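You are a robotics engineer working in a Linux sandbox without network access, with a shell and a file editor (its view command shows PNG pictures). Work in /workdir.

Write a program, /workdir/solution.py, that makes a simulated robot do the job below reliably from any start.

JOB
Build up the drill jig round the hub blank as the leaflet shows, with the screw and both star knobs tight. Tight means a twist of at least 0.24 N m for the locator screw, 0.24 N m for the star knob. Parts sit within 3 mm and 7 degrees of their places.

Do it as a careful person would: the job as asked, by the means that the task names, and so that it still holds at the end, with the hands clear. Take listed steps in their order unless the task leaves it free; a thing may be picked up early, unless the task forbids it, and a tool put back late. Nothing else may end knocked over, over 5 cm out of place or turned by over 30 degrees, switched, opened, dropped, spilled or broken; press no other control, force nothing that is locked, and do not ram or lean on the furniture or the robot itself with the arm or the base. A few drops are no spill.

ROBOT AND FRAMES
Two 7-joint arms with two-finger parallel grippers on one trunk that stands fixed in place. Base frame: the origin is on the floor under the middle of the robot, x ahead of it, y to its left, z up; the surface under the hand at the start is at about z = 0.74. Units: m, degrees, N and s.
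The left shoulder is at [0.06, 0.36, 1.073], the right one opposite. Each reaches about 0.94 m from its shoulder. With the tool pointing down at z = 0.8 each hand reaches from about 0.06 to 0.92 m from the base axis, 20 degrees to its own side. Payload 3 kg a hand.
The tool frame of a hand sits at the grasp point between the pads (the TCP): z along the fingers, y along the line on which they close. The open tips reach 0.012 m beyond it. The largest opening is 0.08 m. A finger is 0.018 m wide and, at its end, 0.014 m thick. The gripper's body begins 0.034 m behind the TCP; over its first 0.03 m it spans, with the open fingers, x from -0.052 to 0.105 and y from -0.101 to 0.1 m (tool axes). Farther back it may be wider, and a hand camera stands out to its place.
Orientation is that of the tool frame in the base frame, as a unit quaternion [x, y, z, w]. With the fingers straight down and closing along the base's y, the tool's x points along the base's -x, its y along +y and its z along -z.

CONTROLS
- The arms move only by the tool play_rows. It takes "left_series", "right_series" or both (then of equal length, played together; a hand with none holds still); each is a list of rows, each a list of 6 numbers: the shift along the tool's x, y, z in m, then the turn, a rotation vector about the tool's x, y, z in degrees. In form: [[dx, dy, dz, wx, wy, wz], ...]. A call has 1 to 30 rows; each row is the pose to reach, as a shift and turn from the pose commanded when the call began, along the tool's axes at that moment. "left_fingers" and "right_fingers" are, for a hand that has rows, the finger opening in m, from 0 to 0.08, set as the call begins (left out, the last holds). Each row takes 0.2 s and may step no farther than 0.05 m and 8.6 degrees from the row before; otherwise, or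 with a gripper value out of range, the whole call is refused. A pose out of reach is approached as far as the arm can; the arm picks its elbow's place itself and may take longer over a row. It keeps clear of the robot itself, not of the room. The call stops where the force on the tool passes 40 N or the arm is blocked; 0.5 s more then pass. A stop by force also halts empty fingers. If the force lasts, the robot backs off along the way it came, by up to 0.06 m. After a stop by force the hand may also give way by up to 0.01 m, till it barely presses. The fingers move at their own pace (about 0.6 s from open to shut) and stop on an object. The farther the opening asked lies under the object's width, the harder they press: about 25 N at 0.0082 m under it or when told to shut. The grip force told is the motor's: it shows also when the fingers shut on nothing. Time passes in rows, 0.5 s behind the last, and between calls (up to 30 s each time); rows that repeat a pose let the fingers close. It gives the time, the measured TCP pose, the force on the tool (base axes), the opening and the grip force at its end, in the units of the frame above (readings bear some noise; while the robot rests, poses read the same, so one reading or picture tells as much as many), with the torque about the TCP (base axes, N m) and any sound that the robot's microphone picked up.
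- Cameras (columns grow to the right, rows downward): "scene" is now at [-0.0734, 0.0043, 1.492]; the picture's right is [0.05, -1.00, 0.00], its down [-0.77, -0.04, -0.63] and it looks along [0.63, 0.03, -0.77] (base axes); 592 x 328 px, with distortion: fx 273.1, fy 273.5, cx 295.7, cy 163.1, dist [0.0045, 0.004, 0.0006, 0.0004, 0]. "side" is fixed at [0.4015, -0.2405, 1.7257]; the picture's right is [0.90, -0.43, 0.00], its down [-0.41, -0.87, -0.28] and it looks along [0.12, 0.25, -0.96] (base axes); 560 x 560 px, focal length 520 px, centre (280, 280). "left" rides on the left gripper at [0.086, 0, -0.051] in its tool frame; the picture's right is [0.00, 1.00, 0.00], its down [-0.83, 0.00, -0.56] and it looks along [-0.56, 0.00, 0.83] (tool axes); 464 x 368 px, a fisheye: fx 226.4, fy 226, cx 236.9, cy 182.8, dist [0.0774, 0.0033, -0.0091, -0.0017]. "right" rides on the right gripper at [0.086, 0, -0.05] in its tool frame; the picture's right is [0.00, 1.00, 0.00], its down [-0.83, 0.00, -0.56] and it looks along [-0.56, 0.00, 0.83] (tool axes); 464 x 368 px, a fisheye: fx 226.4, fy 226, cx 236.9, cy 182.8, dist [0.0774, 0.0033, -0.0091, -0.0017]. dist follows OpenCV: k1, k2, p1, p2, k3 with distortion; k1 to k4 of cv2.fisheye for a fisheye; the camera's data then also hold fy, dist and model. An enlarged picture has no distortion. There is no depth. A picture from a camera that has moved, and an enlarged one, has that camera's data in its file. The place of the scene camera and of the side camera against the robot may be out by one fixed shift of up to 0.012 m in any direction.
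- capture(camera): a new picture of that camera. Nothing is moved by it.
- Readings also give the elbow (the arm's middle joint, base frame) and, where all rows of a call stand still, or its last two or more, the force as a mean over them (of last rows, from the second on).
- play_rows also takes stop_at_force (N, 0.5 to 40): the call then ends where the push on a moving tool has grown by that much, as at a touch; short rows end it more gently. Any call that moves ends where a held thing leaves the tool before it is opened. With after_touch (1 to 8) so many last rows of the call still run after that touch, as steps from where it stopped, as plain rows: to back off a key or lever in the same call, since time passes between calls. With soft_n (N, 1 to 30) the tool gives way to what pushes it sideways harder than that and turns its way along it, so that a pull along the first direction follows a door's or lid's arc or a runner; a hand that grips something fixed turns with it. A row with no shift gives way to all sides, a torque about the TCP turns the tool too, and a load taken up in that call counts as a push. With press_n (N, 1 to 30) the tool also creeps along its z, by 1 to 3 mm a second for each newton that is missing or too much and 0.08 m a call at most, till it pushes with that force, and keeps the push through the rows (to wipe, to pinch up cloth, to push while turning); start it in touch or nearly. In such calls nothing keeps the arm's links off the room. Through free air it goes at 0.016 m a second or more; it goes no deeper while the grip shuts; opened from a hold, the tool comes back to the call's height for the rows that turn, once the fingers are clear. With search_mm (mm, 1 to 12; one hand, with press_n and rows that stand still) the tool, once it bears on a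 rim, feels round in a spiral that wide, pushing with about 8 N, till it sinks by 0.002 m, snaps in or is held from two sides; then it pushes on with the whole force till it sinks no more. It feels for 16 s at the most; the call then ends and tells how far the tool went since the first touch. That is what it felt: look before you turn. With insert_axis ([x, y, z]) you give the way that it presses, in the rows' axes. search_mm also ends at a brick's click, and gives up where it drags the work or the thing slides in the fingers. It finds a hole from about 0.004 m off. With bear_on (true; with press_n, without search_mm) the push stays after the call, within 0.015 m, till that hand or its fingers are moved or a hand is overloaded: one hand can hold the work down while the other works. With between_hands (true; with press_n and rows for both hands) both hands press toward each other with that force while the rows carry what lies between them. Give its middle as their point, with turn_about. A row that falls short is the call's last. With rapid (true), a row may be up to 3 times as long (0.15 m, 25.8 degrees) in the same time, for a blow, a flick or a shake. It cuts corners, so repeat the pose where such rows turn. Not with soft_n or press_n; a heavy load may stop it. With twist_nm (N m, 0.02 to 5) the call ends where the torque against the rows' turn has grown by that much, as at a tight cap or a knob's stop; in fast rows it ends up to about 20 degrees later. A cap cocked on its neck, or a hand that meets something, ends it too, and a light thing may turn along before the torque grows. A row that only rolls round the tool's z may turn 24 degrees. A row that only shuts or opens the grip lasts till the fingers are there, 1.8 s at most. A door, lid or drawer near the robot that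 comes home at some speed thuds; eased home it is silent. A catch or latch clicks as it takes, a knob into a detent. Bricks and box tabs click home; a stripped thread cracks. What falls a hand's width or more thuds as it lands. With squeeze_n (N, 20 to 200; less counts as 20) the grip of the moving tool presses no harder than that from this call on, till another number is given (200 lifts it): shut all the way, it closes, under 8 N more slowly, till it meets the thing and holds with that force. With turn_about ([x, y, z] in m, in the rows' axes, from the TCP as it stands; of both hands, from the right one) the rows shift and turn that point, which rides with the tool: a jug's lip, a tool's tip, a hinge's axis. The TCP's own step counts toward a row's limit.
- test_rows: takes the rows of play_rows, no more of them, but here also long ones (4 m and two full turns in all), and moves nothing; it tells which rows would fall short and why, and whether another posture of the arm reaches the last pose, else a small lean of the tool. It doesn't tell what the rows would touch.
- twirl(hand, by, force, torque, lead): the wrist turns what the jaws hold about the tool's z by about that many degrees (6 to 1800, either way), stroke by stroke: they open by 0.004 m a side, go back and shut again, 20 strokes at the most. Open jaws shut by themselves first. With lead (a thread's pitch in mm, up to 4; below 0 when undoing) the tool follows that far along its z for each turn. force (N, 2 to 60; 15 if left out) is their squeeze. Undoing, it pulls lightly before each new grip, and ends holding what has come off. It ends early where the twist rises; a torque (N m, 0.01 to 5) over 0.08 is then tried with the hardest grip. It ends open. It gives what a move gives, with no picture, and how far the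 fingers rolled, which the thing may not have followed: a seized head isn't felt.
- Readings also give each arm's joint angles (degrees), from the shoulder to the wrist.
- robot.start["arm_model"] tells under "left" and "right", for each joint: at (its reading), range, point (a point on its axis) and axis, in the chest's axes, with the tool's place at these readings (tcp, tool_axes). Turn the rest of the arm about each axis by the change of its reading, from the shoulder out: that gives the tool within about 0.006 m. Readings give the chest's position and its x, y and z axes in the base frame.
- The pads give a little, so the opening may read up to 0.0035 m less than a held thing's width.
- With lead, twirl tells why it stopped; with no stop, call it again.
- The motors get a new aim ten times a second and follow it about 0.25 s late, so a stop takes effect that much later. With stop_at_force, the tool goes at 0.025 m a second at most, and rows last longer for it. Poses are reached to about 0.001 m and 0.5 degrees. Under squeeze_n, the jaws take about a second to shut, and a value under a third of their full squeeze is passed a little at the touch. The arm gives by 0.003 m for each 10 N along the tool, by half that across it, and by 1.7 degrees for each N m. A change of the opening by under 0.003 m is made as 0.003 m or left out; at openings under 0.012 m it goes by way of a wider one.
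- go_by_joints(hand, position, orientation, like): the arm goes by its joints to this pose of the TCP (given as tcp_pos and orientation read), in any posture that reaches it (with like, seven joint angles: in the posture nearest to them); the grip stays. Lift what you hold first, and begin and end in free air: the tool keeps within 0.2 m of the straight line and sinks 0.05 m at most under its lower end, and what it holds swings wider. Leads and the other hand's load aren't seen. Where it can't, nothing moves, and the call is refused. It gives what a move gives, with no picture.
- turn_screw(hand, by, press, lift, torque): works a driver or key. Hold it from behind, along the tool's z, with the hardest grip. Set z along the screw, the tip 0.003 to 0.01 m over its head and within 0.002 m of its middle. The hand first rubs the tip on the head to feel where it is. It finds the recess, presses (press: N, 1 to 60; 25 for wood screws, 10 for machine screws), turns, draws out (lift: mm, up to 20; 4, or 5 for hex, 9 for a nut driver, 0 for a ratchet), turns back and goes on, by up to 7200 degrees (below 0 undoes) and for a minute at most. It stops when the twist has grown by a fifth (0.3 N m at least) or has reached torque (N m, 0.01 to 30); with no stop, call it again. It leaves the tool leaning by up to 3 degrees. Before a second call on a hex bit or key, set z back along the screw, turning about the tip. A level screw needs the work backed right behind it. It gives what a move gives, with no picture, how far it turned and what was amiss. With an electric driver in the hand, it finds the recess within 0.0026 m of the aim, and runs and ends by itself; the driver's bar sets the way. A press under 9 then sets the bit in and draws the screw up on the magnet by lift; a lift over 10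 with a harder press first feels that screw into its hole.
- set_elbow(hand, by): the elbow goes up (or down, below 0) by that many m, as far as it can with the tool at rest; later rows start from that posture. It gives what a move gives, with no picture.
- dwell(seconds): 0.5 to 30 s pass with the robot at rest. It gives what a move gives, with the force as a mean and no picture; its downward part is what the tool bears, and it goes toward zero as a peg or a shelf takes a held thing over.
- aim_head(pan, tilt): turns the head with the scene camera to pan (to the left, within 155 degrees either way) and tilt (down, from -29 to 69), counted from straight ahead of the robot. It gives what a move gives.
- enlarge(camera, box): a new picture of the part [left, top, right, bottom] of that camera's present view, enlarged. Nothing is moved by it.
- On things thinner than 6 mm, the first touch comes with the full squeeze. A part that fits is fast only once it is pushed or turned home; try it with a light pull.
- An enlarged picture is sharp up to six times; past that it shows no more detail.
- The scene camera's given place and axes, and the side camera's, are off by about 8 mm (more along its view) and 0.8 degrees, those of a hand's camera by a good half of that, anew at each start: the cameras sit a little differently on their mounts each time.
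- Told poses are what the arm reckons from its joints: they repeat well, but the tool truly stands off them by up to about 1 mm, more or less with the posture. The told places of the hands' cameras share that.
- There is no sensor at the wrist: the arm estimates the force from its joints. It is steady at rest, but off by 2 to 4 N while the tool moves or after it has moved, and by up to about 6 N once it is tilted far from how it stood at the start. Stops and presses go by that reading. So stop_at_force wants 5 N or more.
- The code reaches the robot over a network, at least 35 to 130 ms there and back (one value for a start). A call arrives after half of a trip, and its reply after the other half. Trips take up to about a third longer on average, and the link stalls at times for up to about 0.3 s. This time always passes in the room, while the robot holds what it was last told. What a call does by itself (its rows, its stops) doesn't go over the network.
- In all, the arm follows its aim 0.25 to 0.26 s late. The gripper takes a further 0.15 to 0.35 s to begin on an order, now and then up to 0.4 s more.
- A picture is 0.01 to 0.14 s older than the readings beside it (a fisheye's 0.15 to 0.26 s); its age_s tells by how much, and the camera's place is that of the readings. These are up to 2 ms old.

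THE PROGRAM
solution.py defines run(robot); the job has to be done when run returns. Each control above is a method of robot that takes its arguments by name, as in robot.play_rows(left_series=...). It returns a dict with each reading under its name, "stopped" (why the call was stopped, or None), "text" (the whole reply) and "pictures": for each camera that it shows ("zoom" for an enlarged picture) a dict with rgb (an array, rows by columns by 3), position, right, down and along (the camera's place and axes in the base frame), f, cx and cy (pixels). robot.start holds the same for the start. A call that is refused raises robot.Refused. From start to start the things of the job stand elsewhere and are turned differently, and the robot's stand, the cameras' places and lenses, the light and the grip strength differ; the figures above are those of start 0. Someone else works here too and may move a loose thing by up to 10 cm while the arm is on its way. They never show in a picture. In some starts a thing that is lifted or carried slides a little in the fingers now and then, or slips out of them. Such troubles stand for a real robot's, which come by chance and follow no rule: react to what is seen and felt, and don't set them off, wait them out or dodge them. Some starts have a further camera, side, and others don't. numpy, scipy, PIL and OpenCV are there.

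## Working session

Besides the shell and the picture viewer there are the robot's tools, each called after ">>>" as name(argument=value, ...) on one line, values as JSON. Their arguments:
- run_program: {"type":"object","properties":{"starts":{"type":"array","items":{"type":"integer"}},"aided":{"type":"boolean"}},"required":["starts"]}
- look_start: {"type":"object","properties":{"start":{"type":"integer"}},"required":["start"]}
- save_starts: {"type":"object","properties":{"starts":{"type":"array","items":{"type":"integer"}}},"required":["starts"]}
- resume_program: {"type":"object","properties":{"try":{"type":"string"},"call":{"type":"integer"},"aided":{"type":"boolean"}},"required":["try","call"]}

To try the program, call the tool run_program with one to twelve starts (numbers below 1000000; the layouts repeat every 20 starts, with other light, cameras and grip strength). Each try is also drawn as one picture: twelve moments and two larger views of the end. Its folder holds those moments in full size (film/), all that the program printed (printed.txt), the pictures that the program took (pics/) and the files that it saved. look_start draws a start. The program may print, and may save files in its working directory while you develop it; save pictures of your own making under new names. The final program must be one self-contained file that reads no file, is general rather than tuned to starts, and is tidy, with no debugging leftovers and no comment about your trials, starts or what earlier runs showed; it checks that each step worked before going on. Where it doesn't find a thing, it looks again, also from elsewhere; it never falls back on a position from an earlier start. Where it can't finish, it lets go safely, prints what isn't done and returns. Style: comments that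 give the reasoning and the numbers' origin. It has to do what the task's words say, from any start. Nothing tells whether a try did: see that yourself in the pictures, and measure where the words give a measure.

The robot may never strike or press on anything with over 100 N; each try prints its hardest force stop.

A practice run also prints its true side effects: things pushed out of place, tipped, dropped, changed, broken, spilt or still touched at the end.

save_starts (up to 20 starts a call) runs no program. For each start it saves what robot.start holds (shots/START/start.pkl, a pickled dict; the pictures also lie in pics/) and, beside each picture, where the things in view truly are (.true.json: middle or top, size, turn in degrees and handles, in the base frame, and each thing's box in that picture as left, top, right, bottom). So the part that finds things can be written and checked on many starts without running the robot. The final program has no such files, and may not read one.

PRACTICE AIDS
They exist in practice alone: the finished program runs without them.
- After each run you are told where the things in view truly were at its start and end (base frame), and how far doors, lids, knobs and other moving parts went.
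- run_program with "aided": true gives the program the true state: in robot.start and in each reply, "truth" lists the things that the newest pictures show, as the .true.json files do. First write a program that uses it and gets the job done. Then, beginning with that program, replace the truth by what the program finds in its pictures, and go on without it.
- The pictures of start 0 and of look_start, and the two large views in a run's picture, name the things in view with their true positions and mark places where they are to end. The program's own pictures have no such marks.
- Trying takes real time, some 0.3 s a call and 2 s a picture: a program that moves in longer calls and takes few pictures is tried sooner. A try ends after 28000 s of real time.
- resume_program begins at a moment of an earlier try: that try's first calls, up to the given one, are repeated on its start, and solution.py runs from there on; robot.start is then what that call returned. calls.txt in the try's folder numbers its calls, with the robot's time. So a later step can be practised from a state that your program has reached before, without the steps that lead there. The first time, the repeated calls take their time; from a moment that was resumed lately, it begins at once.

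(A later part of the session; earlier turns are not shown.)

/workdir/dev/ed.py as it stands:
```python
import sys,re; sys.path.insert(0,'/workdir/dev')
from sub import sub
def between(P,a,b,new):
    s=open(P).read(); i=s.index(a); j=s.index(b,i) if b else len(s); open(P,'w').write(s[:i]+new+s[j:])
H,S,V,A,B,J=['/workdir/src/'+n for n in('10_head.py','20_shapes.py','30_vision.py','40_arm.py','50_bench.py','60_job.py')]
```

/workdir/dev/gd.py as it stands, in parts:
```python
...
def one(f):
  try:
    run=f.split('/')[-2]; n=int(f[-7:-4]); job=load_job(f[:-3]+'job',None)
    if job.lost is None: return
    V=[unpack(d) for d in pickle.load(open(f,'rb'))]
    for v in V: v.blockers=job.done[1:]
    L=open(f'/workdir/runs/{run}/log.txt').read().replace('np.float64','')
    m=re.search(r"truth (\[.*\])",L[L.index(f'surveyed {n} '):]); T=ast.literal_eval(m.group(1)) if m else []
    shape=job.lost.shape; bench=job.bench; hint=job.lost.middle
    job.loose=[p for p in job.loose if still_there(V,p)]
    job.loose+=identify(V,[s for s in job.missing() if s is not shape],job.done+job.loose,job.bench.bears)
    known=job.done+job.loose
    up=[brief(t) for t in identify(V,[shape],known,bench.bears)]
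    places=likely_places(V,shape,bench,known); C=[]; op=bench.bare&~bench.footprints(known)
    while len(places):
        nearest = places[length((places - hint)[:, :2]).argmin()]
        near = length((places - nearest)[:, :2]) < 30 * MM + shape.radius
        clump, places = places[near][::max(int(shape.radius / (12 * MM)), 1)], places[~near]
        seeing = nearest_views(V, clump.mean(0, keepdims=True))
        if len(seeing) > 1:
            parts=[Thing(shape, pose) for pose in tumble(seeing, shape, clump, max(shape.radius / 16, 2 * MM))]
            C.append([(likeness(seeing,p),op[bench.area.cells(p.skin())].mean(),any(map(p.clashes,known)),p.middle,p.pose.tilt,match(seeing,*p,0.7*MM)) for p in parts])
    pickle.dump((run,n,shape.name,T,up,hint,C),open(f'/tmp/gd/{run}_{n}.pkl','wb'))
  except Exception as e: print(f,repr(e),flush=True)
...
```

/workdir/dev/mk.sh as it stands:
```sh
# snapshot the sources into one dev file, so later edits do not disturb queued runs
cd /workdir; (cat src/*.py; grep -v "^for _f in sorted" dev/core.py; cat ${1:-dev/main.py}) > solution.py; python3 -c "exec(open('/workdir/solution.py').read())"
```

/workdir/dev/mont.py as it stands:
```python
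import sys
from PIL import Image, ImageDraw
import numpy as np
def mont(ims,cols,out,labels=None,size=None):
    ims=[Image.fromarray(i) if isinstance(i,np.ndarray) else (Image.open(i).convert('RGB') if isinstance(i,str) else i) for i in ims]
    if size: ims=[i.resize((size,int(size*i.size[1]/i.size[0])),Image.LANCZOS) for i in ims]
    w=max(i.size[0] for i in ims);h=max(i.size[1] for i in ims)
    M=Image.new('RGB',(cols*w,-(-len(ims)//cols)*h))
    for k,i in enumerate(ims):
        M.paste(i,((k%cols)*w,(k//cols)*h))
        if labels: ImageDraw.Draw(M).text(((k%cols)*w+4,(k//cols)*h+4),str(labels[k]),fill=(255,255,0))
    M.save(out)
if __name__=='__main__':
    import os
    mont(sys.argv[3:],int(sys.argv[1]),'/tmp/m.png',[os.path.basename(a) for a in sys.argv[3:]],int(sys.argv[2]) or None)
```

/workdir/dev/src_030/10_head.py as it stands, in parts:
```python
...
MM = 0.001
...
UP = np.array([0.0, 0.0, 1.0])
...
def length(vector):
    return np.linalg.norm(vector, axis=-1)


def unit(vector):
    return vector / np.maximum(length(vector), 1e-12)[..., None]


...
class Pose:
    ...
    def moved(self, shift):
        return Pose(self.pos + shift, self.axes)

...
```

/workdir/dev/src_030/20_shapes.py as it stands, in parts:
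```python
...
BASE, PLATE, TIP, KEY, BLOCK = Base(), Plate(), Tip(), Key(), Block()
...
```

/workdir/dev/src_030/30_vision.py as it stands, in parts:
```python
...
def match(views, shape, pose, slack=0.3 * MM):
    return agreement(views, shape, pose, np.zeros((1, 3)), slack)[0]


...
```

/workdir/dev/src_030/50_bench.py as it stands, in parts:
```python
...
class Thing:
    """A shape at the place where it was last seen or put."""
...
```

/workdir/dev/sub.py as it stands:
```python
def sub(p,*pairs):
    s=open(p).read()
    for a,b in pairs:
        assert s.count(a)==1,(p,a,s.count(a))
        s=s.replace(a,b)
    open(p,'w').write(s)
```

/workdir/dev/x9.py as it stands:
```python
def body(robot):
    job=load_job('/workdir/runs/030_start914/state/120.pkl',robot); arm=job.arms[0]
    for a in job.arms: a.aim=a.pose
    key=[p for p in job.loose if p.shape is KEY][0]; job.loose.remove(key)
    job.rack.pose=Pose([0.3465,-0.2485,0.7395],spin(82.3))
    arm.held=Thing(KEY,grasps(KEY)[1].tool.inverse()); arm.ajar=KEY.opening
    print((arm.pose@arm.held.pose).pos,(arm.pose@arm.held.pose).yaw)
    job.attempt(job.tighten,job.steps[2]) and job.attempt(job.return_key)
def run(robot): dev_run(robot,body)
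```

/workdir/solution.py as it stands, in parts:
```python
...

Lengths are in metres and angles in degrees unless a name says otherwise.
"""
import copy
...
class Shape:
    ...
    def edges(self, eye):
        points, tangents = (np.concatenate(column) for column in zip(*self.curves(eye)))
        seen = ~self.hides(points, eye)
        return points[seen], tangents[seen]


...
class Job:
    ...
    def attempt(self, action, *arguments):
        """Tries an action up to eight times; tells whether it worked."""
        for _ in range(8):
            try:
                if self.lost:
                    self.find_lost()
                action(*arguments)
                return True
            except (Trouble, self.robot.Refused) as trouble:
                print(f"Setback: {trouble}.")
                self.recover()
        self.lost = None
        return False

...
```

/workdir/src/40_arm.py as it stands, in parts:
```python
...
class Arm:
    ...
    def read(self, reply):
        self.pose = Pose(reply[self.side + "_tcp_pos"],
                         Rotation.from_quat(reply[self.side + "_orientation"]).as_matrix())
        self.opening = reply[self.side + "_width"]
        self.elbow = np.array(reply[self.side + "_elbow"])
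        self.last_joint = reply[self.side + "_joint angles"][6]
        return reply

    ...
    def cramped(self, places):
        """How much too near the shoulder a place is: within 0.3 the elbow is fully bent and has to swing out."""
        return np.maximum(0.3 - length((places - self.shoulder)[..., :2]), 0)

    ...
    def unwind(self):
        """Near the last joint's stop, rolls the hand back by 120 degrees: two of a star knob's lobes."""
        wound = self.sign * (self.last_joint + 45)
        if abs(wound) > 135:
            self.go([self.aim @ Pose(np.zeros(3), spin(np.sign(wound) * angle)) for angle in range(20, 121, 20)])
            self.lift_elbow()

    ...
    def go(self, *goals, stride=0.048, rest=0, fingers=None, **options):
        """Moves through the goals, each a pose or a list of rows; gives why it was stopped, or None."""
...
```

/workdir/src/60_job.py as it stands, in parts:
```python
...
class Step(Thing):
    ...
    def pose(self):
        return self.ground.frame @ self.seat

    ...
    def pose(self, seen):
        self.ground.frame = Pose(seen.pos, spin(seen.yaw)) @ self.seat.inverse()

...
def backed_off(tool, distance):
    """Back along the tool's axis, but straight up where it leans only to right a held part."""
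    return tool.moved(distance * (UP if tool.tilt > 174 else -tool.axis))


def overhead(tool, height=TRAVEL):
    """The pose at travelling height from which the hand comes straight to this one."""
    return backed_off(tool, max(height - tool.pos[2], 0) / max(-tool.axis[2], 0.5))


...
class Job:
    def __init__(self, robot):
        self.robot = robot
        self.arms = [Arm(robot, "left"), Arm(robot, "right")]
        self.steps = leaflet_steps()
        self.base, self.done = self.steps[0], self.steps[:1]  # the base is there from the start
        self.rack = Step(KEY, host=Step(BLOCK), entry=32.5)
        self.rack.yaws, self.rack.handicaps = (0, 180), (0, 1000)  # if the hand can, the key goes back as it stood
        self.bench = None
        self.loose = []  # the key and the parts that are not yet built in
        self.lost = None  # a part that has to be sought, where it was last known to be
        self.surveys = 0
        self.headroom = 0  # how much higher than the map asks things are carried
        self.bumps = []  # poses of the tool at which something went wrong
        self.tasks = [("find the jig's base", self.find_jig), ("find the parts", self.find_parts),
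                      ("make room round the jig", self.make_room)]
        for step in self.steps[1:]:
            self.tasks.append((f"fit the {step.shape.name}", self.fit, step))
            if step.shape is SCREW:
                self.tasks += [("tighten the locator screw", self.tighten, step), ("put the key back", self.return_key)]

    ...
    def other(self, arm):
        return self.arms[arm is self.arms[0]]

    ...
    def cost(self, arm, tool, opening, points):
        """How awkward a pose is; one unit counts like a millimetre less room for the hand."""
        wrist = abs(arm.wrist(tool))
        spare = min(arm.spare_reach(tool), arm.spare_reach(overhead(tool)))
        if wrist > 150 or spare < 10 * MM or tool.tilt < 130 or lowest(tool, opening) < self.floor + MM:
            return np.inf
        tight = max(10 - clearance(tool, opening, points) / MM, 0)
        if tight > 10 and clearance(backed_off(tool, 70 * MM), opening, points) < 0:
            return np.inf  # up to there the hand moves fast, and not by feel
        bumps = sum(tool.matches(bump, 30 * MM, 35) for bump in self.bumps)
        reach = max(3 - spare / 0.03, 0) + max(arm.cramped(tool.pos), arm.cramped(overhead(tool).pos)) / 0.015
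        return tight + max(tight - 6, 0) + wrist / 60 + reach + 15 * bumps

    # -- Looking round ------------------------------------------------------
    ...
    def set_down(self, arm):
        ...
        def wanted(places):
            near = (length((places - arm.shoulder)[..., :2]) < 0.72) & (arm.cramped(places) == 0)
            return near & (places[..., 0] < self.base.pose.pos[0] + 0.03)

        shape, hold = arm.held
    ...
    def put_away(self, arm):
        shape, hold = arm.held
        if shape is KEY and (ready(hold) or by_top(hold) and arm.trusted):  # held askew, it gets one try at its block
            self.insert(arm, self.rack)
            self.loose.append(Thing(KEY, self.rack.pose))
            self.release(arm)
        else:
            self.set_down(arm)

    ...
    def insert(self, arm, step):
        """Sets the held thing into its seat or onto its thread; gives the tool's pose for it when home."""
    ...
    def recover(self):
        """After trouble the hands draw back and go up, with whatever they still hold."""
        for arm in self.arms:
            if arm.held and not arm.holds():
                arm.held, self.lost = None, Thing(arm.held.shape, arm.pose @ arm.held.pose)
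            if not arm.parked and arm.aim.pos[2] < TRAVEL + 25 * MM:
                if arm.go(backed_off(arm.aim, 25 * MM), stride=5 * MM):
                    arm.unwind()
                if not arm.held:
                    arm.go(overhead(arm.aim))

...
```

>>> resume_program(try="030_start914", call=131)

```text
start 914: the program ran to its end; ended at 341 s after 10 calls; force stops 0; side effects: jig key is still touched; picture: runs/031_start914/film.png
truly, at the start (base frame, m): jig base middle [0.535, -0.04, 0.783], turned -90.0 degrees; centre locator middle [0.318, -0.135, 0.753], turned -36.0 degrees; rest button middle [0.612, 0.085, 0.749], turned 135.0 degrees; rest button middle [0.479, -0.298, 0.749], turned 64.0 degrees; rest button middle [0.597, -0.318, 0.749], turned -52.0 degrees; hub blank middle [0.567, 0.204, 0.754], turned -62.0 degrees; bush plate middle [0.347, 0.113, 0.759], turned -91.0 degrees; spacer sleeve middle [0.441, 0.094, 0.761], turned 65.0 degrees; spacer sleeve middle [0.408, -0.127, 0.761], turned 174.0 degrees; large drill bush middle [0.41, -0.321, 0.751], turned 119.0 degrees; large drill bush middle [0.268, -0.161, 0.751], turned 28.0 degrees; small drill bush middle [0.638, 0.015, 0.751], turned -115.0 degrees; small drill bush middle [0.28, -0.068, 0.751], turned 162.0 degrees; locator screw middle [0.419, -0.016, 0.761], turned 178.0 degrees; star knob middle [0.355, -0.016, 0.751], turned -38.0 degrees; star knob middle [0.535, -0.355, 0.751], turned -111.0 degrees
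truly, at the end (base frame, m): jig base middle [0.535, -0.04, 0.783], turned -90.0 degrees; centre locator middle [0.535, -0.04, 0.77], turned 15.0 degrees; rest button middle [0.612, 0.085, 0.749], turned 135.0 degrees; rest button middle [0.479, -0.298, 0.749], turned 64.0 degrees; rest button middle [0.597, -0.318, 0.749], turned -52.0 degrees; hub blank middle [0.567, 0.204, 0.754], turned -62.0 degrees; bush plate middle [0.347, 0.113, 0.759], turned -91.0 degrees; spacer sleeve middle [0.441, 0.094, 0.761], turned 65.0 degrees; spacer sleeve middle [0.408, -0.127, 0.761], turned 174.0 degrees; large drill bush middle [0.41, -0.321, 0.751], turned 119.0 degrees; large drill bush middle [0.268, -0.161, 0.751], turned 28.0 degrees; small drill bush middle [0.286, -0.011, 0.751], turned -54.0 degrees; small drill bush middle [0.28, -0.068, 0.751], turned 162.0 degrees; locator screw middle [0.535, -0.04, 0.77], turned -129.0 degrees; star knob middle [0.355, -0.016, 0.751], turned -38.0 degrees; star knob middle [0.535, -0.355, 0.751], turned -111.0 degrees
Setback: the key has turned in the fingers.
Setback: the left arm cannot bring the hex key to its place.
Setback: the left arm cannot bring the hex key to its place.
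Setback: the left arm cannot bring the hex key to its place.
Setback: the left arm cannot bring the hex key to its place.
Setback: the left arm cannot bring the hex key to its place.
Setback: the left arm cannot bring the hex key to its place.
Setback: the left arm cannot bring the hex key to its place.
```

```bash
cd /workdir; cat > /tmp/e1.py <<'EOF'
exec(open('/workdir/dev/ed.py').read())
sub(J,
('''arm.trusted):  # held askew, it gets one try at its block
''','''arm.trusted):
            arm.trusted = False  # so a key that is held askew gets only one try at its block
'''))
EOF
python3 /tmp/e1.py; sed 's/np.float64//g' runs/031_start914/log.txt | cut -c1-200 | head -30; sh dev/mk.sh dev/x9.py
```

```text
[ 0.5354 -0.0404  0.8366] 90.08121234854939
== tighten locator screw call 0 t 0 [ 12.  24.  30. 110. -16.  50. -39.] [-16. -42. -10. 159.  -7.  62. -20.]
   [0] see_held fit -0.06 [([0.5362, -0.0402, 0.8356], (90.1))]
   [1] see_held fit 0.21 [([0.5362, -0.0402, 0.823], (90.4))]
   [2] see_held fit 0.56 [([0.5344, -0.0769, 0.83], (90.0))]
   [3] see_held fit 0.16 [([0.5342, -0.0769, 0.83], (90.0))]
   held [-37.1248  -0.4394 106.0352] 158.4 0.0155
   [4] see_host fit 0.72 [([0.5347, -0.0392, 0.7561], (0.1))]
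   [5] see_held fit 0.68 [([0.5346, -0.0414, 0.8168], (90.1))]
   [6] see_held fit 0.81 [([0.5342, -0.0396, 0.8083], (91.4))]
   [7] see_held fit 0.85 [([0.5306, -0.0269, 0.813], (91.2))]
   [8] see_held fit 0.18 [([0.5352, -0.0396, 0.8083], (91.4))]
   held [-39.9845  -0.8628 113.744 ] 158.4 0.0155
   [9] see_host fit 0.59 [([0.5348, -0.0393, 0.7559], (0.1))]
Setback: the key has turned in the fingers.
Setback: the left arm cannot bring the hex key to its place.
Setback: the left arm cannot bring the hex key to its place.
Setback: the left arm cannot bring the hex key to its place.
Setback: the left arm cannot bring the hex key to its place.
Setback: the left arm cannot bring the hex key to its place.
Setback: the left arm cannot bring the hex key to its place.
Setback: the left arm cannot bring the hex key to its place.
real 25.14655041694641 {'play_rows': [6, 18.037710666656494], 'enlarge': [4, 6.45410943031311]}
```

>>> resume_program(try="030_start914", call=131)

```text
start 914: the program ran to its end; ended at 366 s after 32 calls; force stops 0; side effects: jig key on the floor; picture: runs/032_start914/film.png
truly, at the start (base frame, m): jig base middle [0.535, -0.04, 0.783], turned -90.0 degrees; centre locator middle [0.318, -0.135, 0.753], turned -36.0 degrees; rest button middle [0.612, 0.085, 0.749], turned 135.0 degrees; rest button middle [0.479, -0.298, 0.749], turned 64.0 degrees; rest button middle [0.597, -0.318, 0.749], turned -52.0 degrees; hub blank middle [0.567, 0.204, 0.754], turned -62.0 degrees; bush plate middle [0.347, 0.113, 0.759], turned -91.0 degrees; spacer sleeve middle [0.441, 0.094, 0.761], turned 65.0 degrees; spacer sleeve middle [0.408, -0.127, 0.761], turned 174.0 degrees; large drill bush middle [0.41, -0.321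, 0.751], turned 119.0 degrees; large drill bush middle [0.268, -0.161, 0.751], turned 28.0 degrees; small drill bush middle [0.638, 0.015, 0.751], turned -115.0 degrees; small drill bush middle [0.28, -0.068, 0.751], turned 162.0 degrees; locator screw middle [0.419, -0.016, 0.761], turned 178.0 degrees; star knob middle [0.355, -0.016, 0.751], turned -38.0 degrees; star knob middle [0.535, -0.355, 0.751], turned -111.0 degrees
truly, at the end (base frame, m): jig base middle [0.535, -0.04, 0.783], turned -90.0 degrees; centre locator middle [0.535, -0.04, 0.77], turned 15.0 degrees; rest button middle [0.612, 0.085, 0.749], turned 135.0 degrees; rest button middle [0.479, -0.298, 0.749], turned 64.0 degrees; rest button middle [0.597, -0.318, 0.749], turned -52.0 degrees; hub blank middle [0.567, 0.204, 0.754], turned -62.0 degrees; bush plate middle [0.347, 0.113, 0.759], turned -91.0 degrees; spacer sleeve middle [0.441, 0.094, 0.761], turned 65.0 degrees; spacer sleeve middle [0.408, -0.127, 0.761], turned 174.0 degrees; large drill bush middle [0.41, -0.321, 0.751], turned 119.0 degrees; large drill bush middle [0.268, -0.161, 0.751], turned 28.0 degrees; small drill bush middle [0.286, -0.011, 0.751], turned -54.0 degrees; small drill bush middle [0.28, -0.068, 0.751], turned 162.0 degrees; locator screw middle [0.535, -0.04, 0.77], turned -129.0 degrees; star knob middle [0.355, -0.016, 0.751], turned -38.0 degrees; star knob middle [0.535, -0.355, 0.751], turned -111.0 degrees
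Setback: the key has turned in the fingers.
Setback: the left arm cannot bring the hex key to its place.
Setback: the left arm was stopped: the pose is out of reach.
Setback: the left arm was stopped: the pose is out of reach.
Setback: the left arm was stopped: the pose is out of reach.
Setback: the left arm was stopped: the pose is out of reach.
Setback: the left arm was stopped: the pose is out of reach.
Setback: the left arm was stopped: the pose is out of reach.
```

```bash
cd /workdir; sed 's/np.float64//g' runs/032_start914/log.txt | cut -c1-330 | sed -n '15,40p'; ls runs/032_start914/ runs/032_start914/film
```

```text
Setback: the key has turned in the fingers.
Setback: the left arm cannot bring the hex key to its place.
   set down hex key
   >> set_elbow 345.8 None | left hand out of reach, approached as far as the arm can: row 1
   [10] see_held fit 0.79 [([0.2844, -0.3093, 0.76], (0.3))]
   [11] see_held fit 0.80 [([0.2853, -0.3094, 0.7603], (0.3))]
   [12] see_held fit 0.82 [([0.2858, -0.3081, 0.7604], (0.2))]
   [13] see_held fit 0.25 [([0.2902, -0.3099, 0.7603], (0.3))]
   held [-39.9449  -0.8506 113.7556] 158.4 0.0155
   >> play_rows 352.3 None | left hand out of reach, approached as far as the arm can: row 1 (row 1: the arm would meet the other arm; short by 0.005 m and 0.0 degrees) / left joints allow a turn about the tool's z of: [140.0, -180.0] / heard: thud, thud, thud
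Setback: the left arm was stopped: the pose is out of reach.
   >> play_rows 353.1 None | left hand out of reach, approached as far as the arm can: row 1 (row 1: the arm would meet the other arm; short by 0.005 m and 0.0 degrees) / left joints allow a turn about the tool's z of: [140.0, -180.0]
   >> play_rows 353.8 None | left hand out of reach, approached as far as the arm can: row 1 (row 1: the arm would meet the other arm; short by 0.018 m and 0.0 degrees) / left joints allow a turn about the tool's z of: [140.0, -180.0]
   >> play_rows 355.1 None | left hand out of reach, approached as far as the arm can: row 1 (row 1: the arm would meet the other arm; short by 0.018 m and 0.0 degrees) / left joints allow a turn about the tool's z of: [140.0, -180.0]
Setback: the left arm was stopped: the pose is out of reach.
   >> play_rows 355.8 None | left hand out of reach, approached as far as the arm can: row 1 (row 1: the arm would meet the other arm; short by 0.005 m and 0.0 degrees) / left joints allow a turn about the tool's z of: [140.0, -180.0]
   >> play_rows 356.6 None | left hand out of reach, approached as far as the arm can: row 1 (row 1: the arm would meet the other arm; short by 0.018 m and 0.0 degrees) / left joints allow a turn about the tool's z of: [140.0, -180.0]
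   >> play_rows 357.4 None | left hand out of reach, approached as far as the arm can: row 1 (row 1: the arm would meet the other arm; short by 0.018 m and 0.0 degrees) / left joints allow a turn about the tool's z of: [140.0, -180.0]
Setback: the left arm was stopped: the pose is out of reach.
   >> play_rows 358.1 None | left hand out of reach, approached as far as the arm can: row 1 (row 1: the arm would meet the other arm; short by 0.005 m and 0.0 degrees) / left joints allow a turn about the tool's z of: [140.0, -180.0]
   >> play_rows 358.9 None | left hand out of reach, approached as far as the arm can: row 1 (row 1: the arm would meet the other arm; short by 0.018 m and 0.0 degrees) / left joints allow a turn about the tool's z of: [140.0, -180.0]
   >> play_rows 359.7 None | left hand out of reach, approached as far as the arm can: row 1 (row 1: the arm would meet the other arm; short by 0.018 m and 0.0 degrees) / left joints allow a turn about the tool's z of: [140.0, -180.0]
Setback: the left arm was stopped: the pose is out of reach.
   >> play_rows 360.4 None | left hand out of reach, approached as far as the arm can: row 1 (row 1: the arm would meet the other arm; short by 0.005 m and 0.0 degrees) / left joints allow a turn about the tool's z of: [140.0, -180.0]
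   >> play_rows 361.2 None | left hand out of reach, approached as far as the arm can: row 1 (row 1: the arm would meet the other arm; short by 0.018 m and 0.0 degrees) / left joints allow a turn about the tool's z of: [140.0, -180.0]
   >> play_rows 361.9 None | left hand out of reach, approached as far as the arm can: row 1 (row 1: the arm would meet the other arm; short by 0.018 m and 0.0 degrees) / left joints allow a turn about the tool's z of: [140.0, -180.0]
runs/032_start914/:
calls.txt
film
film.png
log.txt
ov
pics
printed.txt
solution.py
state

runs/032_start914/film:
00_326s.png
01_326s.png
02_345s.png
03_345s.png
04_345s.png
05_345s.png
06_363s.png
07_363s.png
08_363s.png
09_363s.png
10_366s.png
11_366s.png
```

View /workdir/runs/032_start914/film.png

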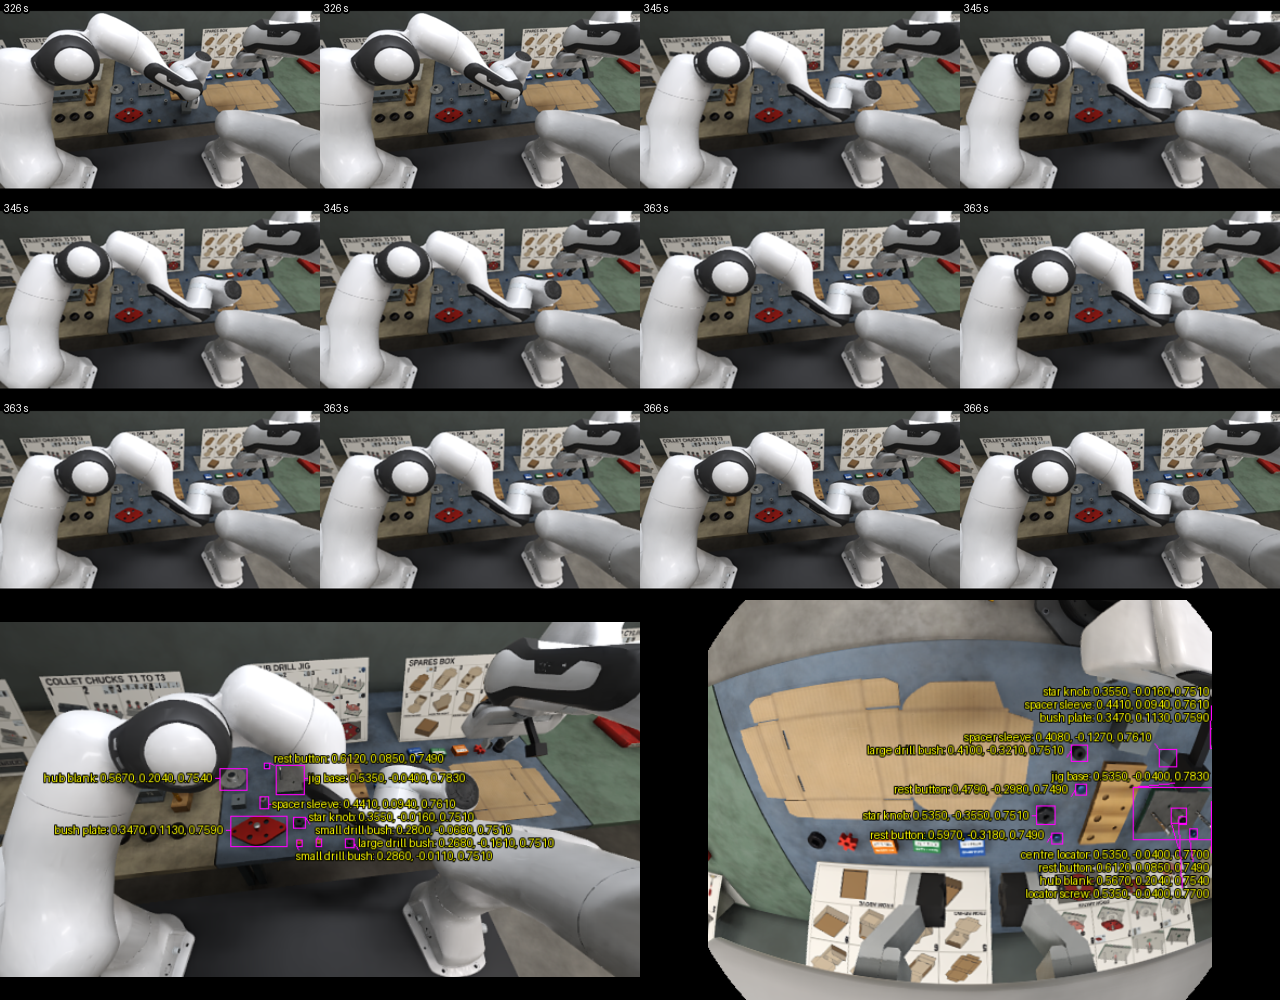

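```bash
cd /workdir; grep -l "meet the other arm" runs/*/log.txt; python3 - <<'EOF'
import re,glob,numpy as np
seen=set()
for f in sorted(glob.glob('/workdir/runs/0[123]*/log.txt')):
    for l in open(f):
        m=re.match(r"\s+take (left|right) \('(.*?)', ([-\d.]+), ([-\d.]+).*hand (\[.*?\])",l.replace('np.float64',''))
        if m:
            s=1 if m[1]=='left' else -1; p=np.array([float(m[3]),float(m[4])])
            d=np.linalg.norm(p-[0.06,-s*0.36])
            if d<0.31: print(f.split('/')[3],m[1],m[2],p,round(d,2),m[5])
        m=re.match(r"\s+set down at \('(.*?)', ([-\d.]+), ([-\d.]+)",l.replace('np.float64',''))
        if m: seen.add((int(f.split('/')[3].split('start')[1])%20,m[1],round(float(m[2]),2),round(float(m[3]),2)))
print(sorted(seen))
import pickle
T=pickle.load(open('/workdir/alltruth.pkl','rb'))
print([(k,round([t for t in T[k] if t['name']=='jig base'][0]['centre'][0],3),round(min(t['centre'][0] for t in T[k]),3)) for k in sorted(T)])
EOF
```

```text
runs/028_start910/log.txt
runs/032_start914/log.txt
021_start607 left hex key [ 0.319 -0.199] 0.3 [  -1.   -8.    0. -102.]
021_start607 right bush plat [0.322 0.243] 0.29 [ -0.   0.   0. 148.]
024_start810 right centre lo [0.293 0.18 ] 0.29 [  0.   0.   0. 130.]
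025_start907 right bush plat [0.322 0.244] 0.29 [ -0.   0.   0. 148.]
028_start910 right centre lo [0.296 0.179] 0.3 [  0.  -0.   0. 130.]
028_start910 right large dri [0.345 0.26 ] 0.3 [  0.   0.   0. 110.]
028_start910 right large dri [0.345 0.26 ] 0.3 [  0.   0.   0. 110.]
030_start913 right bush plat [0.317 0.257] 0.28 [ -0.   0.   0. 145.]
030_start914 left hex key [ 0.345 -0.248] 0.31 [  0.  -0.   0. -98.]
030_start914 left large dri [ 0.268 -0.161] 0.29 [  0.   0.   0. -90.]
[(0, 'large dri', 0.42, -0.28), (1, 'large dri', 0.43, 0.02), (1, 'large dri', 0.54, 0.12), (1, 'small dri', 0.54, 0.14), (1, 'spacer sl', 0.46, -0.32), (1, 'spacer sl', 0.69, 0.18), (2, 'centre lo', 0.46, -0.39), (2, 'rest butt', 0.46, -0.39), (2, 'rest butt', 0.47, -0.35), (2, 'rest butt', 0.61, 0.11), (3, 'small dri', 0.41, -0.27), (5, 'small dri', 0.45, 0.18), (5, 'small dri', 0.45, 0.2), (6, 'rest butt', 0.44, -0.21), (6, 'rest butt', 0.45, -0.21), (6, 'star knob', 0.44, 0.23), (7, 'large dri', 0.34, 0.16), (7, 'star knob', 0.41, 0.14), (7, 'star knob', 0.48, -0.28), (8, 'large dri', 0.36, -0.33), (10, 'centre lo', 0.31, 0.03), (10, 'large dri', 0.34, 0.26), (11, 'hub blank', 0.67, 0.2), (11, 'large dri', 0.47, 0.04), (11, 'rest butt', 0.41, -0.12), (11, 'star knob', 0.48, 0.24), (11, 'star knob', 0.51, 0.1), (12, 'rest butt', 0.48, -0.07), (12, 'small dri', 0.46, -0.39), (13, 'large dri', 0.3, -0.01), (13, 'large dri', 0.44, -0.23), (13, 'rest butt', 0.4, 0.15), (14, 'small dri', 0.28, -0.01), (14, 'small dri', 0.34, 0.05), (14, 'small dri', 0.37, -0.33), (15, 'hex key', 0.39, -0.29), (15, 'small dri', 0.41, 0.14), (15, 'small dri', 0.42, 0.14), (15, 'spacer sl', 0.41, -0.0), (17, 'hex key', 0.46, 0.27), (17, 'hex key', 0.6, -0.31), (17, 'small dri', 0.35, -0.27)]
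[(0, 0.635, 0.375), (1, 0.685, 0.466), (2, 0.685, 0.413), (3, 0.635, 0.403), (4, 0.535, 0.318), (5, 0.635, 0.385), (6, 0.635, 0.385), (7, 0.535, 0.293), (8, 0.535, 0.277), (9, 0.535, 0.284), (10, 0.535, 0.295), (11, 0.635, 0.411), (12, 0.685, 0.453), (13, 0.535, 0.293), (14, 0.535, 0.268), (15, 0.585, 0.325), (16, 0.585, 0.351), (17, 0.585, 0.357), (18, 0.635, 0.389), (19, 0.635, 0.412)]
```

```bash
cd /workdir; grep -B6 -A8 "meet the other arm" runs/028_start910/log.txt | sed 's/np.float64//g' | cut -c1-300 | head -50
```

```text
   examined guess ('bush plat', 0.341, 0.344, 0.756, 0) -> ('bush plat', 0.343, 0.344, 0.757, 0) 0.92 43s; truth []
   [173] examine fit 0.92 [([0.3426, 0.3442, 0.7389], (-10.3))]
   [174] examine fit 0.92 [([0.3426, 0.3442, 0.7389], (-10.3))]
   [175] examine fit 0.92 [([0.3426, 0.3442, 0.7389], (-10.3))]
   [176] examine fit 0.92 [([0.3426, 0.3442, 0.7389], (-10.3))]
   identified 0 of 0 []
   >> play_rows 786.4 None | right hand out of reach, approached as far as the arm can: row 2 (row 2: the arm would meet the other arm; short by 0.025 m and 5.0 degrees) / right joints allow a turn about the tool's z of: [220.0, -140.0]
Setback: the right arm was stopped: the pose is out of reach.
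   >> play_rows 788.1 None | right hand out of reach, approached as far as the arm can: row 2 (row 2: the arm would meet the other arm; short by 0.003 m and 0.0 degrees) / right joints allow a turn about the tool's z of: [220.0, -140.0]
   >> set_elbow 808.2 None | right hand out of reach, approached as far as the arm can: row 1
   >> set_elbow 820.8 None | left hand out of reach, approached as far as the arm can: row 1
   surveyed 177 lost ('bush plat', 0.343, 0.344, 0.757, 0) real 1429
   identified 1 of 1 [('bush plat', 0.342, 0.344, 0.757, 0)]
   >> set_elbow 835.3 None | left hand out of reach, approached as far as the arm can: row 1
   >> set_elbow 838.7 None | left hand out of reach, approached as far as the arm can: row 1
   examined guess ('bush plat', 0.342, 0.344, 0.757, 0) -> ('bush plat', 0.342, 0.345, 0.757, 0) 0.89 50s; truth []
   [177] examine fit 0.89 [([0.3421, 0.3451, 0.7389], (-10.3))]
```

```bash
cd /workdir; cat > /tmp/e1.py <<'EOF'
exec(open('/workdir/dev/ed.py').read())
sub(J,
('''        self.rack.yaws, self.rack.handicaps = (0, 180), (0, 1000)  # if the hand can, the key goes back as it stood
''','''        self.rack.yaws, self.rack.handicaps = (0, 180, 90, 270), (0, 100, 200, 200)  # best, the key stands as it stood
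'''),
('''        reach = max(3 - spare / 0.03, 0) + max(arm.cramped(tool.pos), arm.cramped(overhead(tool).pos)) / 0.015
        return tight + max(tight - 6, 0) + wrist / 60 + reach + 15 * bumps
''','''        cramped = max(each.cramped(place) for each in self.arms for place in (tool.pos, overhead(tool).pos))
        return tight + max(tight - 6, 0) + wrist / 60 + max(3 - spare / 0.03, 0) + cramped / 0.015 + 15 * bumps
'''),
('''            near = (length((places - arm.shoulder)[..., :2]) < 0.72) & (arm.cramped(places) == 0)
            return near & (places[..., 0] < self.base.pose.pos[0] + 0.03)
''','''            roomy = sum(each.cramped(places) for each in self.arms) == 0
            ahead = places[..., 0] - self.base.pose.pos[0]  # at -0.31 the bench ends, and the part may topple
            return roomy & (length((places - arm.shoulder)[..., :2]) < 0.72) & (shape.height - 0.29 < ahead) & (ahead < 0.03)
'''),
('''            self.insert(arm, self.rack)
            self.loose.append(Thing(KEY, self.rack.pose))
''','''            home = self.insert(arm, self.rack)
            self.loose.append(Thing(KEY, home @ arm.held.pose))
'''),
('''                if arm.go(backed_off(arm.aim, 25 * MM), stride=5 * MM):
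                    arm.unwind()
''','''                if "out of reach" in (arm.go(backed_off(arm.aim, 25 * MM), stride=5 * MM) or ""):
                    arm.unwind()  # it is at its wrist's stop, or too near the other arm
                    away = UP + unit(arm.aim.pos - self.other(arm).shoulder)
                    arm.go(arm.aim.moved(50 * MM * away), stride=5 * MM, stop_at_force=10)
'''))
sub(J,
('''            roomy = sum(each.cramped(places) for each in self.arms) == 0
''','''            near = length((places - arm.shoulder)[..., :2]) < 0.72
            roomy = sum(each.cramped(places) for each in self.arms) == 0
'''),
('''return roomy & (length((places - arm.shoulder)[..., :2]) < 0.72) & (shape''','''return near & roomy & (shape'''))
EOF
python3 /tmp/e1.py; python3 dev/lint.py | tail -3
sed -i 's/^    job.rack.yaws,job.rack.handicaps=.*/    job.rack.yaws,job.rack.handicaps=(0,180,90,270),(0,100,200,200)/' dev/core.py
sh dev/mk.sh dev/x9.py
```

```text
unknown attrs ['Refused', '_replace', 'play_rows', 'set_elbow', 'setter', 'start', 'turn_screw', 'twirl', 'x']
never used []
long lines [] lines 1970
```

>>> resume_program(try="030_start914", call=131)

```text
start 914: the program ran to its end; ended at 691 s after 153 calls; force stops 0; side effects: none; picture: runs/033_start914/film.png
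truly, at the start (base frame, m): jig base middle [0.535, -0.04, 0.783], turned -90.0 degrees; centre locator middle [0.318, -0.135, 0.753], turned -36.0 degrees; rest button middle [0.612, 0.085, 0.749], turned 135.0 degrees; rest button middle [0.479, -0.298, 0.749], turned 64.0 degrees; rest button middle [0.597, -0.318, 0.749], turned -52.0 degrees; hub blank middle [0.567, 0.204, 0.754], turned -62.0 degrees; bush plate middle [0.347, 0.113, 0.759], turned -91.0 degrees; spacer sleeve middle [0.441, 0.094, 0.761], turned 65.0 degrees; spacer sleeve middle [0.408, -0.127, 0.761], turned 174.0 degrees; large drill bush middle [0.41, -0.321, 0.751], turned 119.0 degrees; large drill bush middle [0.268, -0.161, 0.751], turned 28.0 degrees; small drill bush middle [0.638, 0.015, 0.751], turned -115.0 degrees; small drill bush middle [0.28, -0.068, 0.751], turned 162.0 degrees; locator screw middle [0.419, -0.016, 0.761], turned 178.0 degrees; star knob middle [0.355, -0.016, 0.751], turned -38.0 degrees; star knob middle [0.535, -0.355, 0.751], turned -111.0 degrees
truly, at the end (base frame, m): jig base middle [0.535, -0.04, 0.783], turned -90.0 degrees; centre locator middle [0.535, -0.04, 0.77], turned 15.0 degrees; rest button middle [0.612, 0.085, 0.749], turned 135.0 degrees; rest button middle [0.479, -0.298, 0.749], turned 64.0 degrees; rest button middle [0.597, -0.318, 0.749], turned -52.0 degrees; hub blank middle [0.567, 0.204, 0.754], turned -62.0 degrees; bush plate middle [0.347, 0.113, 0.759], turned -91.0 degrees; spacer sleeve middle [0.408, -0.127, 0.761], turned 174.0 degrees; large drill bush middle [0.41, -0.321, 0.751], turned 119.0 degrees; large drill bush middle [0.268, -0.161, 0.751], turned 28.0 degrees; small drill bush middle [0.286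, -0.011, 0.751], turned -54.0 degrees; small drill bush middle [0.28, -0.068, 0.751], turned 162.0 degrees; locator screw middle [0.535, -0.04, 0.77], turned -147.0 degrees; star knob middle [0.355, -0.016, 0.751], turned -38.0 degrees; star knob middle [0.535, -0.355, 0.751], turned -111.0 degrees; yellow hex key middle [0.367, -0.234, 0.8], turned -97.0 degrees
Setback: the key has turned in the fingers.
Setback: the left arm was stopped: the pose is out of reach.
Setback: the hex key is not where it was.
Setback: the key has not tightened the screw: the bit has found no recess.
Setback: the key's block is not where it was.
```

```bash
cd /workdir; sed 's/np.float64//g' runs/033_start914/log.txt | grep -v "examine fit" | cut -c1-250 | sed -n '14,110p'
```

```text
   [9] see_host fit 0.62 [([0.5349, -0.0394, 0.756], (0.1))]
Setback: the key has turned in the fingers.
   [10] see_held fit 0.72 [([0.3459, -0.2488, 0.8047], (82.9))]
   [11] see_held fit 0.77 [([0.3466, -0.2492, 0.8014], (82.8))]
   [12] see_held fit 0.76 [([0.344, -0.2562, 0.7996], (82.8))]
   [13] see_held fit 0.23 [([0.3476, -0.2509, 0.8014], (82.8))]
   held [-37.1104  -1.6982 113.4454] 159.8 0.0155
   [14] see_host fit 0.13 [([0.3448, -0.255, 0.7396], (79.9))]
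   >> play_rows 342.4 None | left hand out of reach, approached as far as the arm can: row 2 (row 2: the arm would meet the other arm; short by 0.022 m and 0.0 degrees) / left joints allow a turn about the tool's z of: [200.0, -90.0]
Setback: the left arm was stopped: the pose is out of reach.
   >> play_rows 343.1 None | left hand out of reach, approached as far as the arm can: row 1 (row 1: the arm would meet the other arm; short by 0.004 m and 0.0 degrees) / left joints allow a turn about the tool's z of: [200.0, -10.0]
   set down hex key
   [15] see_held fit 0.82 [([0.5444, 0.1111, 0.7581], (120.4))]
   [16] see_held fit 0.81 [([0.5448, 0.1102, 0.7578], (120.4))]
   [17] see_held fit 0.87 [([0.54, 0.1178, 0.7609], (120.3))]
   [18] see_held fit 0.25 [([0.5428, 0.1108, 0.7581], (120.4))]
   held [-37.1104  -1.6982 113.4454] 159.8 0.0155
   set down at ('hex key', 0.545, 0.11, 0.789, 0)
   take left ('hex key', 0.545, 0.11, 0.789, 0) hand [  0.   0.   0. -60.] tool [  0.    0.  100.5] holdtilt 180 width 16.0 handicap 0.0
   [19] close_in fit 0.06 [([0.538, 0.1161, 0.733], (115.6))]
Setback: the hex key is not where it was.
   surveyed 20 lost ('hex key', 0.545, 0.11, 0.789, 0) real 113
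   identified 0 of 1 []
   examined guess ('hex key', 0.547, 0.133, 0.746, 88) -> ('hex key', 0.548, 0.133, 0.747, 87) 0.56 32s; truth []
   identified 0 of 0 []
   take left ('hex key', 0.548, 0.133, 0.747, 87) hand [ -3.   1.   0. -20.] tool [ 0.   9.  44.5] holdtilt 93 width 6.0 handicap 4.0
   [24] close_in fit 0.58 [([0.4928, 0.1528, 0.7438], (69.4))]
   [25] close_in fit 0.47 [([0.4919, 0.1528, 0.7434], (69.3))]
   [26] close_in fit 0.49 [([0.4973, 0.1488, 0.738], (70.7))]
   seized [37.8113  0.     19.7834] 94.8 0.0056
   hand over hex key
   >> set_elbow 477.3 None | left hand out of reach, approached as far as the arm can: row 1
   take right ('hex key', 0.451, -0.023, 0.986, 42) hand [42.  1.  0.  1.] tool [  0.    0.  100.5] holdtilt 180 width 16.0 handicap 0.0
   [27] close_in fit 0.82 [([0.4495, 0.0211, 0.9429], (1.3))]
   [28] close_in fit 0.48 [([0.4512, 0.0218, 0.9427], (0.9))]
   [29] close_in fit 0.49 [([0.4499, 0.0211, 0.9421], (1.6))]
   seized [-0.2558  0.     99.943 ] 179.9 0.0166
   handed over [array([-80.,  20., 116., 146.,  43.,  24., -93.]), array([ 24.,  -9.,   7., 143.,  66.,  41., -20.])]
   >> set_elbow 496.9 None | left hand out of reach, approached as far as the arm can: row 1
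   [30] see_held fit 0.51 [([0.5333, -0.0408, 0.8342], (80.1))]
   [31] see_held fit 0.49 [([0.5335, -0.0397, 0.8349], (80.1))]
   [32] see_held fit 0.48 [([0.5346, -0.0439, 0.8345], (80.1))]
   [33] see_held fit 0.32 [([0.532, -0.0397, 0.8342], (80.1))]
   held [-0.2558  0.     99.943 ] 179.9 0.0155
   [34] see_host fit 0.72 [([0.5343, -0.0408, 0.7576], (0.1))]
   [35] see_held fit 0.49 [([0.5353, -0.0425, 0.8183], (80.1))]
   [36] see_held fit 0.48 [([0.5352, -0.0427, 0.8187], (80.1))]
   [37] see_held fit 0.49 [([0.5342, -0.0383, 0.8188], (80.0))]
   [38] see_held fit 0.26 [([0.5365, -0.0427, 0.8183], (80.1))]
   held [-0.2558  0.     99.943 ] 179.9 0.0155
   [39] see_host fit 0.79 [([0.5343, -0.041, 0.7585], (0.1))]
   >> turn_screw 572.1 the bit has found no recess | turned: 0.0 / stopped: the bit has found no recess
      now at [ 0.531  -0.0462  0.8817] [   3.   23.   30.  122.  -15.   41. -189.]
Setback: the key has not tightened the screw: the bit has found no recess.
   [40] see_held fit 0.87 [([0.3461, -0.247, 0.8043], (82.6))]
   [41] see_held fit 0.86 [([0.3461, -0.2472, 0.8047], (82.6))]
   [42] see_held fit 0.86 [([0.3461, -0.2472, 0.8047], (82.6))]
   [43] see_held fit 0.78 [([0.3461, -0.247, 0.8043], (82.6))]
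   held [-1.6955  0.6709 99.4337] 179.5 0.0155
   [44] see_host fit 0.07 [([0.3507, -0.2455, 0.7395], (82.5))]
   [45] find_again fit 0.88 [([0.3654, -0.2332, 0.74], (83.1))]
Setback: the key's block is not where it was.
   [46] see_held fit 0.86 [([0.3657, -0.233, 0.8047], (82.7))]
   [47] see_held fit 0.86 [([0.3656, -0.2332, 0.805], (82.7))]
   [48] see_held fit 0.86 [([0.3656, -0.2332, 0.805], (82.7))]
   [49] see_held fit 0.78 [([0.3659, -0.233, 0.8047], (82.7))]
   held [-1.6601  0.3778 99.1133] 179.6 0.0155
   [50] see_host fit 0.80 [([0.3646, -0.2335, 0.7419], (83.1))]
   [51] see_held fit 0.82 [([0.3641, -0.2327, 0.7889], (83.1))]
   [52] see_held fit 0.82 [([0.3641, -0.2328, 0.7892], (83.1))]
   [53] see_held fit 0.82 [([0.3641, -0.2328, 0.7892], (83.1))]
   [54] see_held fit 0.68 [([0.3644, -0.2327, 0.7889], (83.1))]
   held [-1.5751  0.6085 98.8693] 179.5 0.0155
   [55] see_host fit 0.66 [([0.3646, -0.2335, 0.7414], (83.2))]
   down [ 0.5557  0.2429 -1.3272] [ 0.9  0.4 -2. ]
   take left ('hex key', 0.365, -0.233, 0.798, 0) hand [  0.   0.   0. -97.] tool [  0.    0.  100.5] holdtilt 180 width 16.0 handicap 0.0
   [56] close_in fit 0.82 [([0.3643, -0.2343, 0.7414], (83.3))]
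   [57] close_in fit 0.30 [([0.3642, -0.2347, 0.7414], (83.1))]
   [58] close_in fit 0.48 [([0.3646, -0.2362, 0.7398], (83.2))]
   seized [ -0.0981   0.     100.6641] 179.9 0.0155
   >> set_elbow 631.6 None | left hand out of reach, approached as far as the arm can: row 1
   [59] see_held fit 0.85 [([0.5364, -0.0404, 0.8368], (89.9))]
   [60] see_held fit 0.84 [([0.5363, -0.0405, 0.8366], (90.2))]
   [61] see_held fit 0.85 [([0.5363, -0.0404, 0.8367], (90.2))]
   [62] see_held fit 0.78 [([0.5361, -0.0399, 0.8368], (89.9))]
   held [  1.0258  -0.0115 100.4368] 179.4 0.0155
   [63] see_host fit 0.77 [([0.5351, -0.039, 0.758], (0.1))]
   [64] see_held fit 0.78 [([0.5343, -0.0397, 0.8177], (90.1))]
   [65] see_held fit 0.75 [([0.5343, -0.0396, 0.818], (90.1))]
   [66] see_held fit 0.75 [([0.5343, -0.0396, 0.818], (90.1))]
   [67] see_held fit 0.78 [([0.534, -0.0393, 0.8177], (90.1))]
   held [  1.029    0.0265 100.2643] 179.3 0.0155
   [68] see_host fit 0.77 [([0.535, -0.0397, 0.7563], (0.1))]
   >> turn_screw 667.6 the grip bears no more twist | turned: 34.0 / stopped: the grip bears no more twist
      now at [ 0.5342 -0.0413  0.8818] [-104.  -33.  142.  110.   27.   46.  -98.]
   >> play_rows 669.4 stopped in row 7 (left hand): the torque grew by the amount asked; the commanded pose is now the measured one | left joints allow a turn about the tool's z of: [110.0, -240.0] / stopped in row 7 (left hand): the torque grew by t
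== return_key call 140 t 672.1 [-103.  -32.  141.  111.   27.   47.  -98.] [-41. -42.  14. 159.  11.  62. -35.]
```

```bash
cd /workdir; cat > /tmp/e1.py <<'EOF'
exec(open('/workdir/dev/ed.py').read())
sub(J,
('''        """Tries an action up to eight times; tells whether it worked."""
        for _ in range(8):
''','''        """Tries an action up to twelve times, as one slip can cost several tries; tells whether it worked."""
        for _ in range(12):
'''),
('''            except (Trouble, self.robot.Refused) as trouble:
''','''            except (Trouble, self.robot.Refused, ValueError) as trouble:  # the last: a fit with nothing in view
'''))
sub(H,
('''Lengths are in metres and angles in degrees unless a name says otherwise.
''','''The hand cameras are calibrated on the jig's base, and then find the parts by
their paint and by fitting outlines to the pictures' edges. Each part is taken
by sight, measured again in the fingers, lowered into its seat by feel and seen
there before the next one is fetched. After any trouble the hands draw back,
whatever is lost is sought on the whole bench, and the step is tried again.

Lengths are in metres and angles in degrees unless a name says otherwise.
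'''))
EOF
python3 /tmp/e1.py; python3 dev/lint.py | tail -3; cat src/*.py > solution.py; python3 -c "import ast;ast.parse(open('/workdir/solution.py').read());exec(open('/workdir/solution.py').read())"; grep -nE "open\(|print\(|pickle|truth|import os|import sys" solution.py; grep -niE "trial|earlier|start [0-9]|layout|debug|todo" solution.py; python3 -m pyflakes solution.py 2>&1 | head; cp -r src dev/src_034; md5sum solution.py
```

```text
unknown attrs ['Refused', '_replace', 'play_rows', 'set_elbow', 'setter', 'start', 'turn_screw', 'twirl', 'x']
never used []
long lines [] lines 1976
1950:                print(f"Setback: {trouble}.")
1976:    print("Not done: " + "; ".join(undone) + "." if undone else "The jig is built.")
python3.13: No module named pyflakes
6bedc51ab0554c8f8a6495b6d5b1cc0e  solution.py
```

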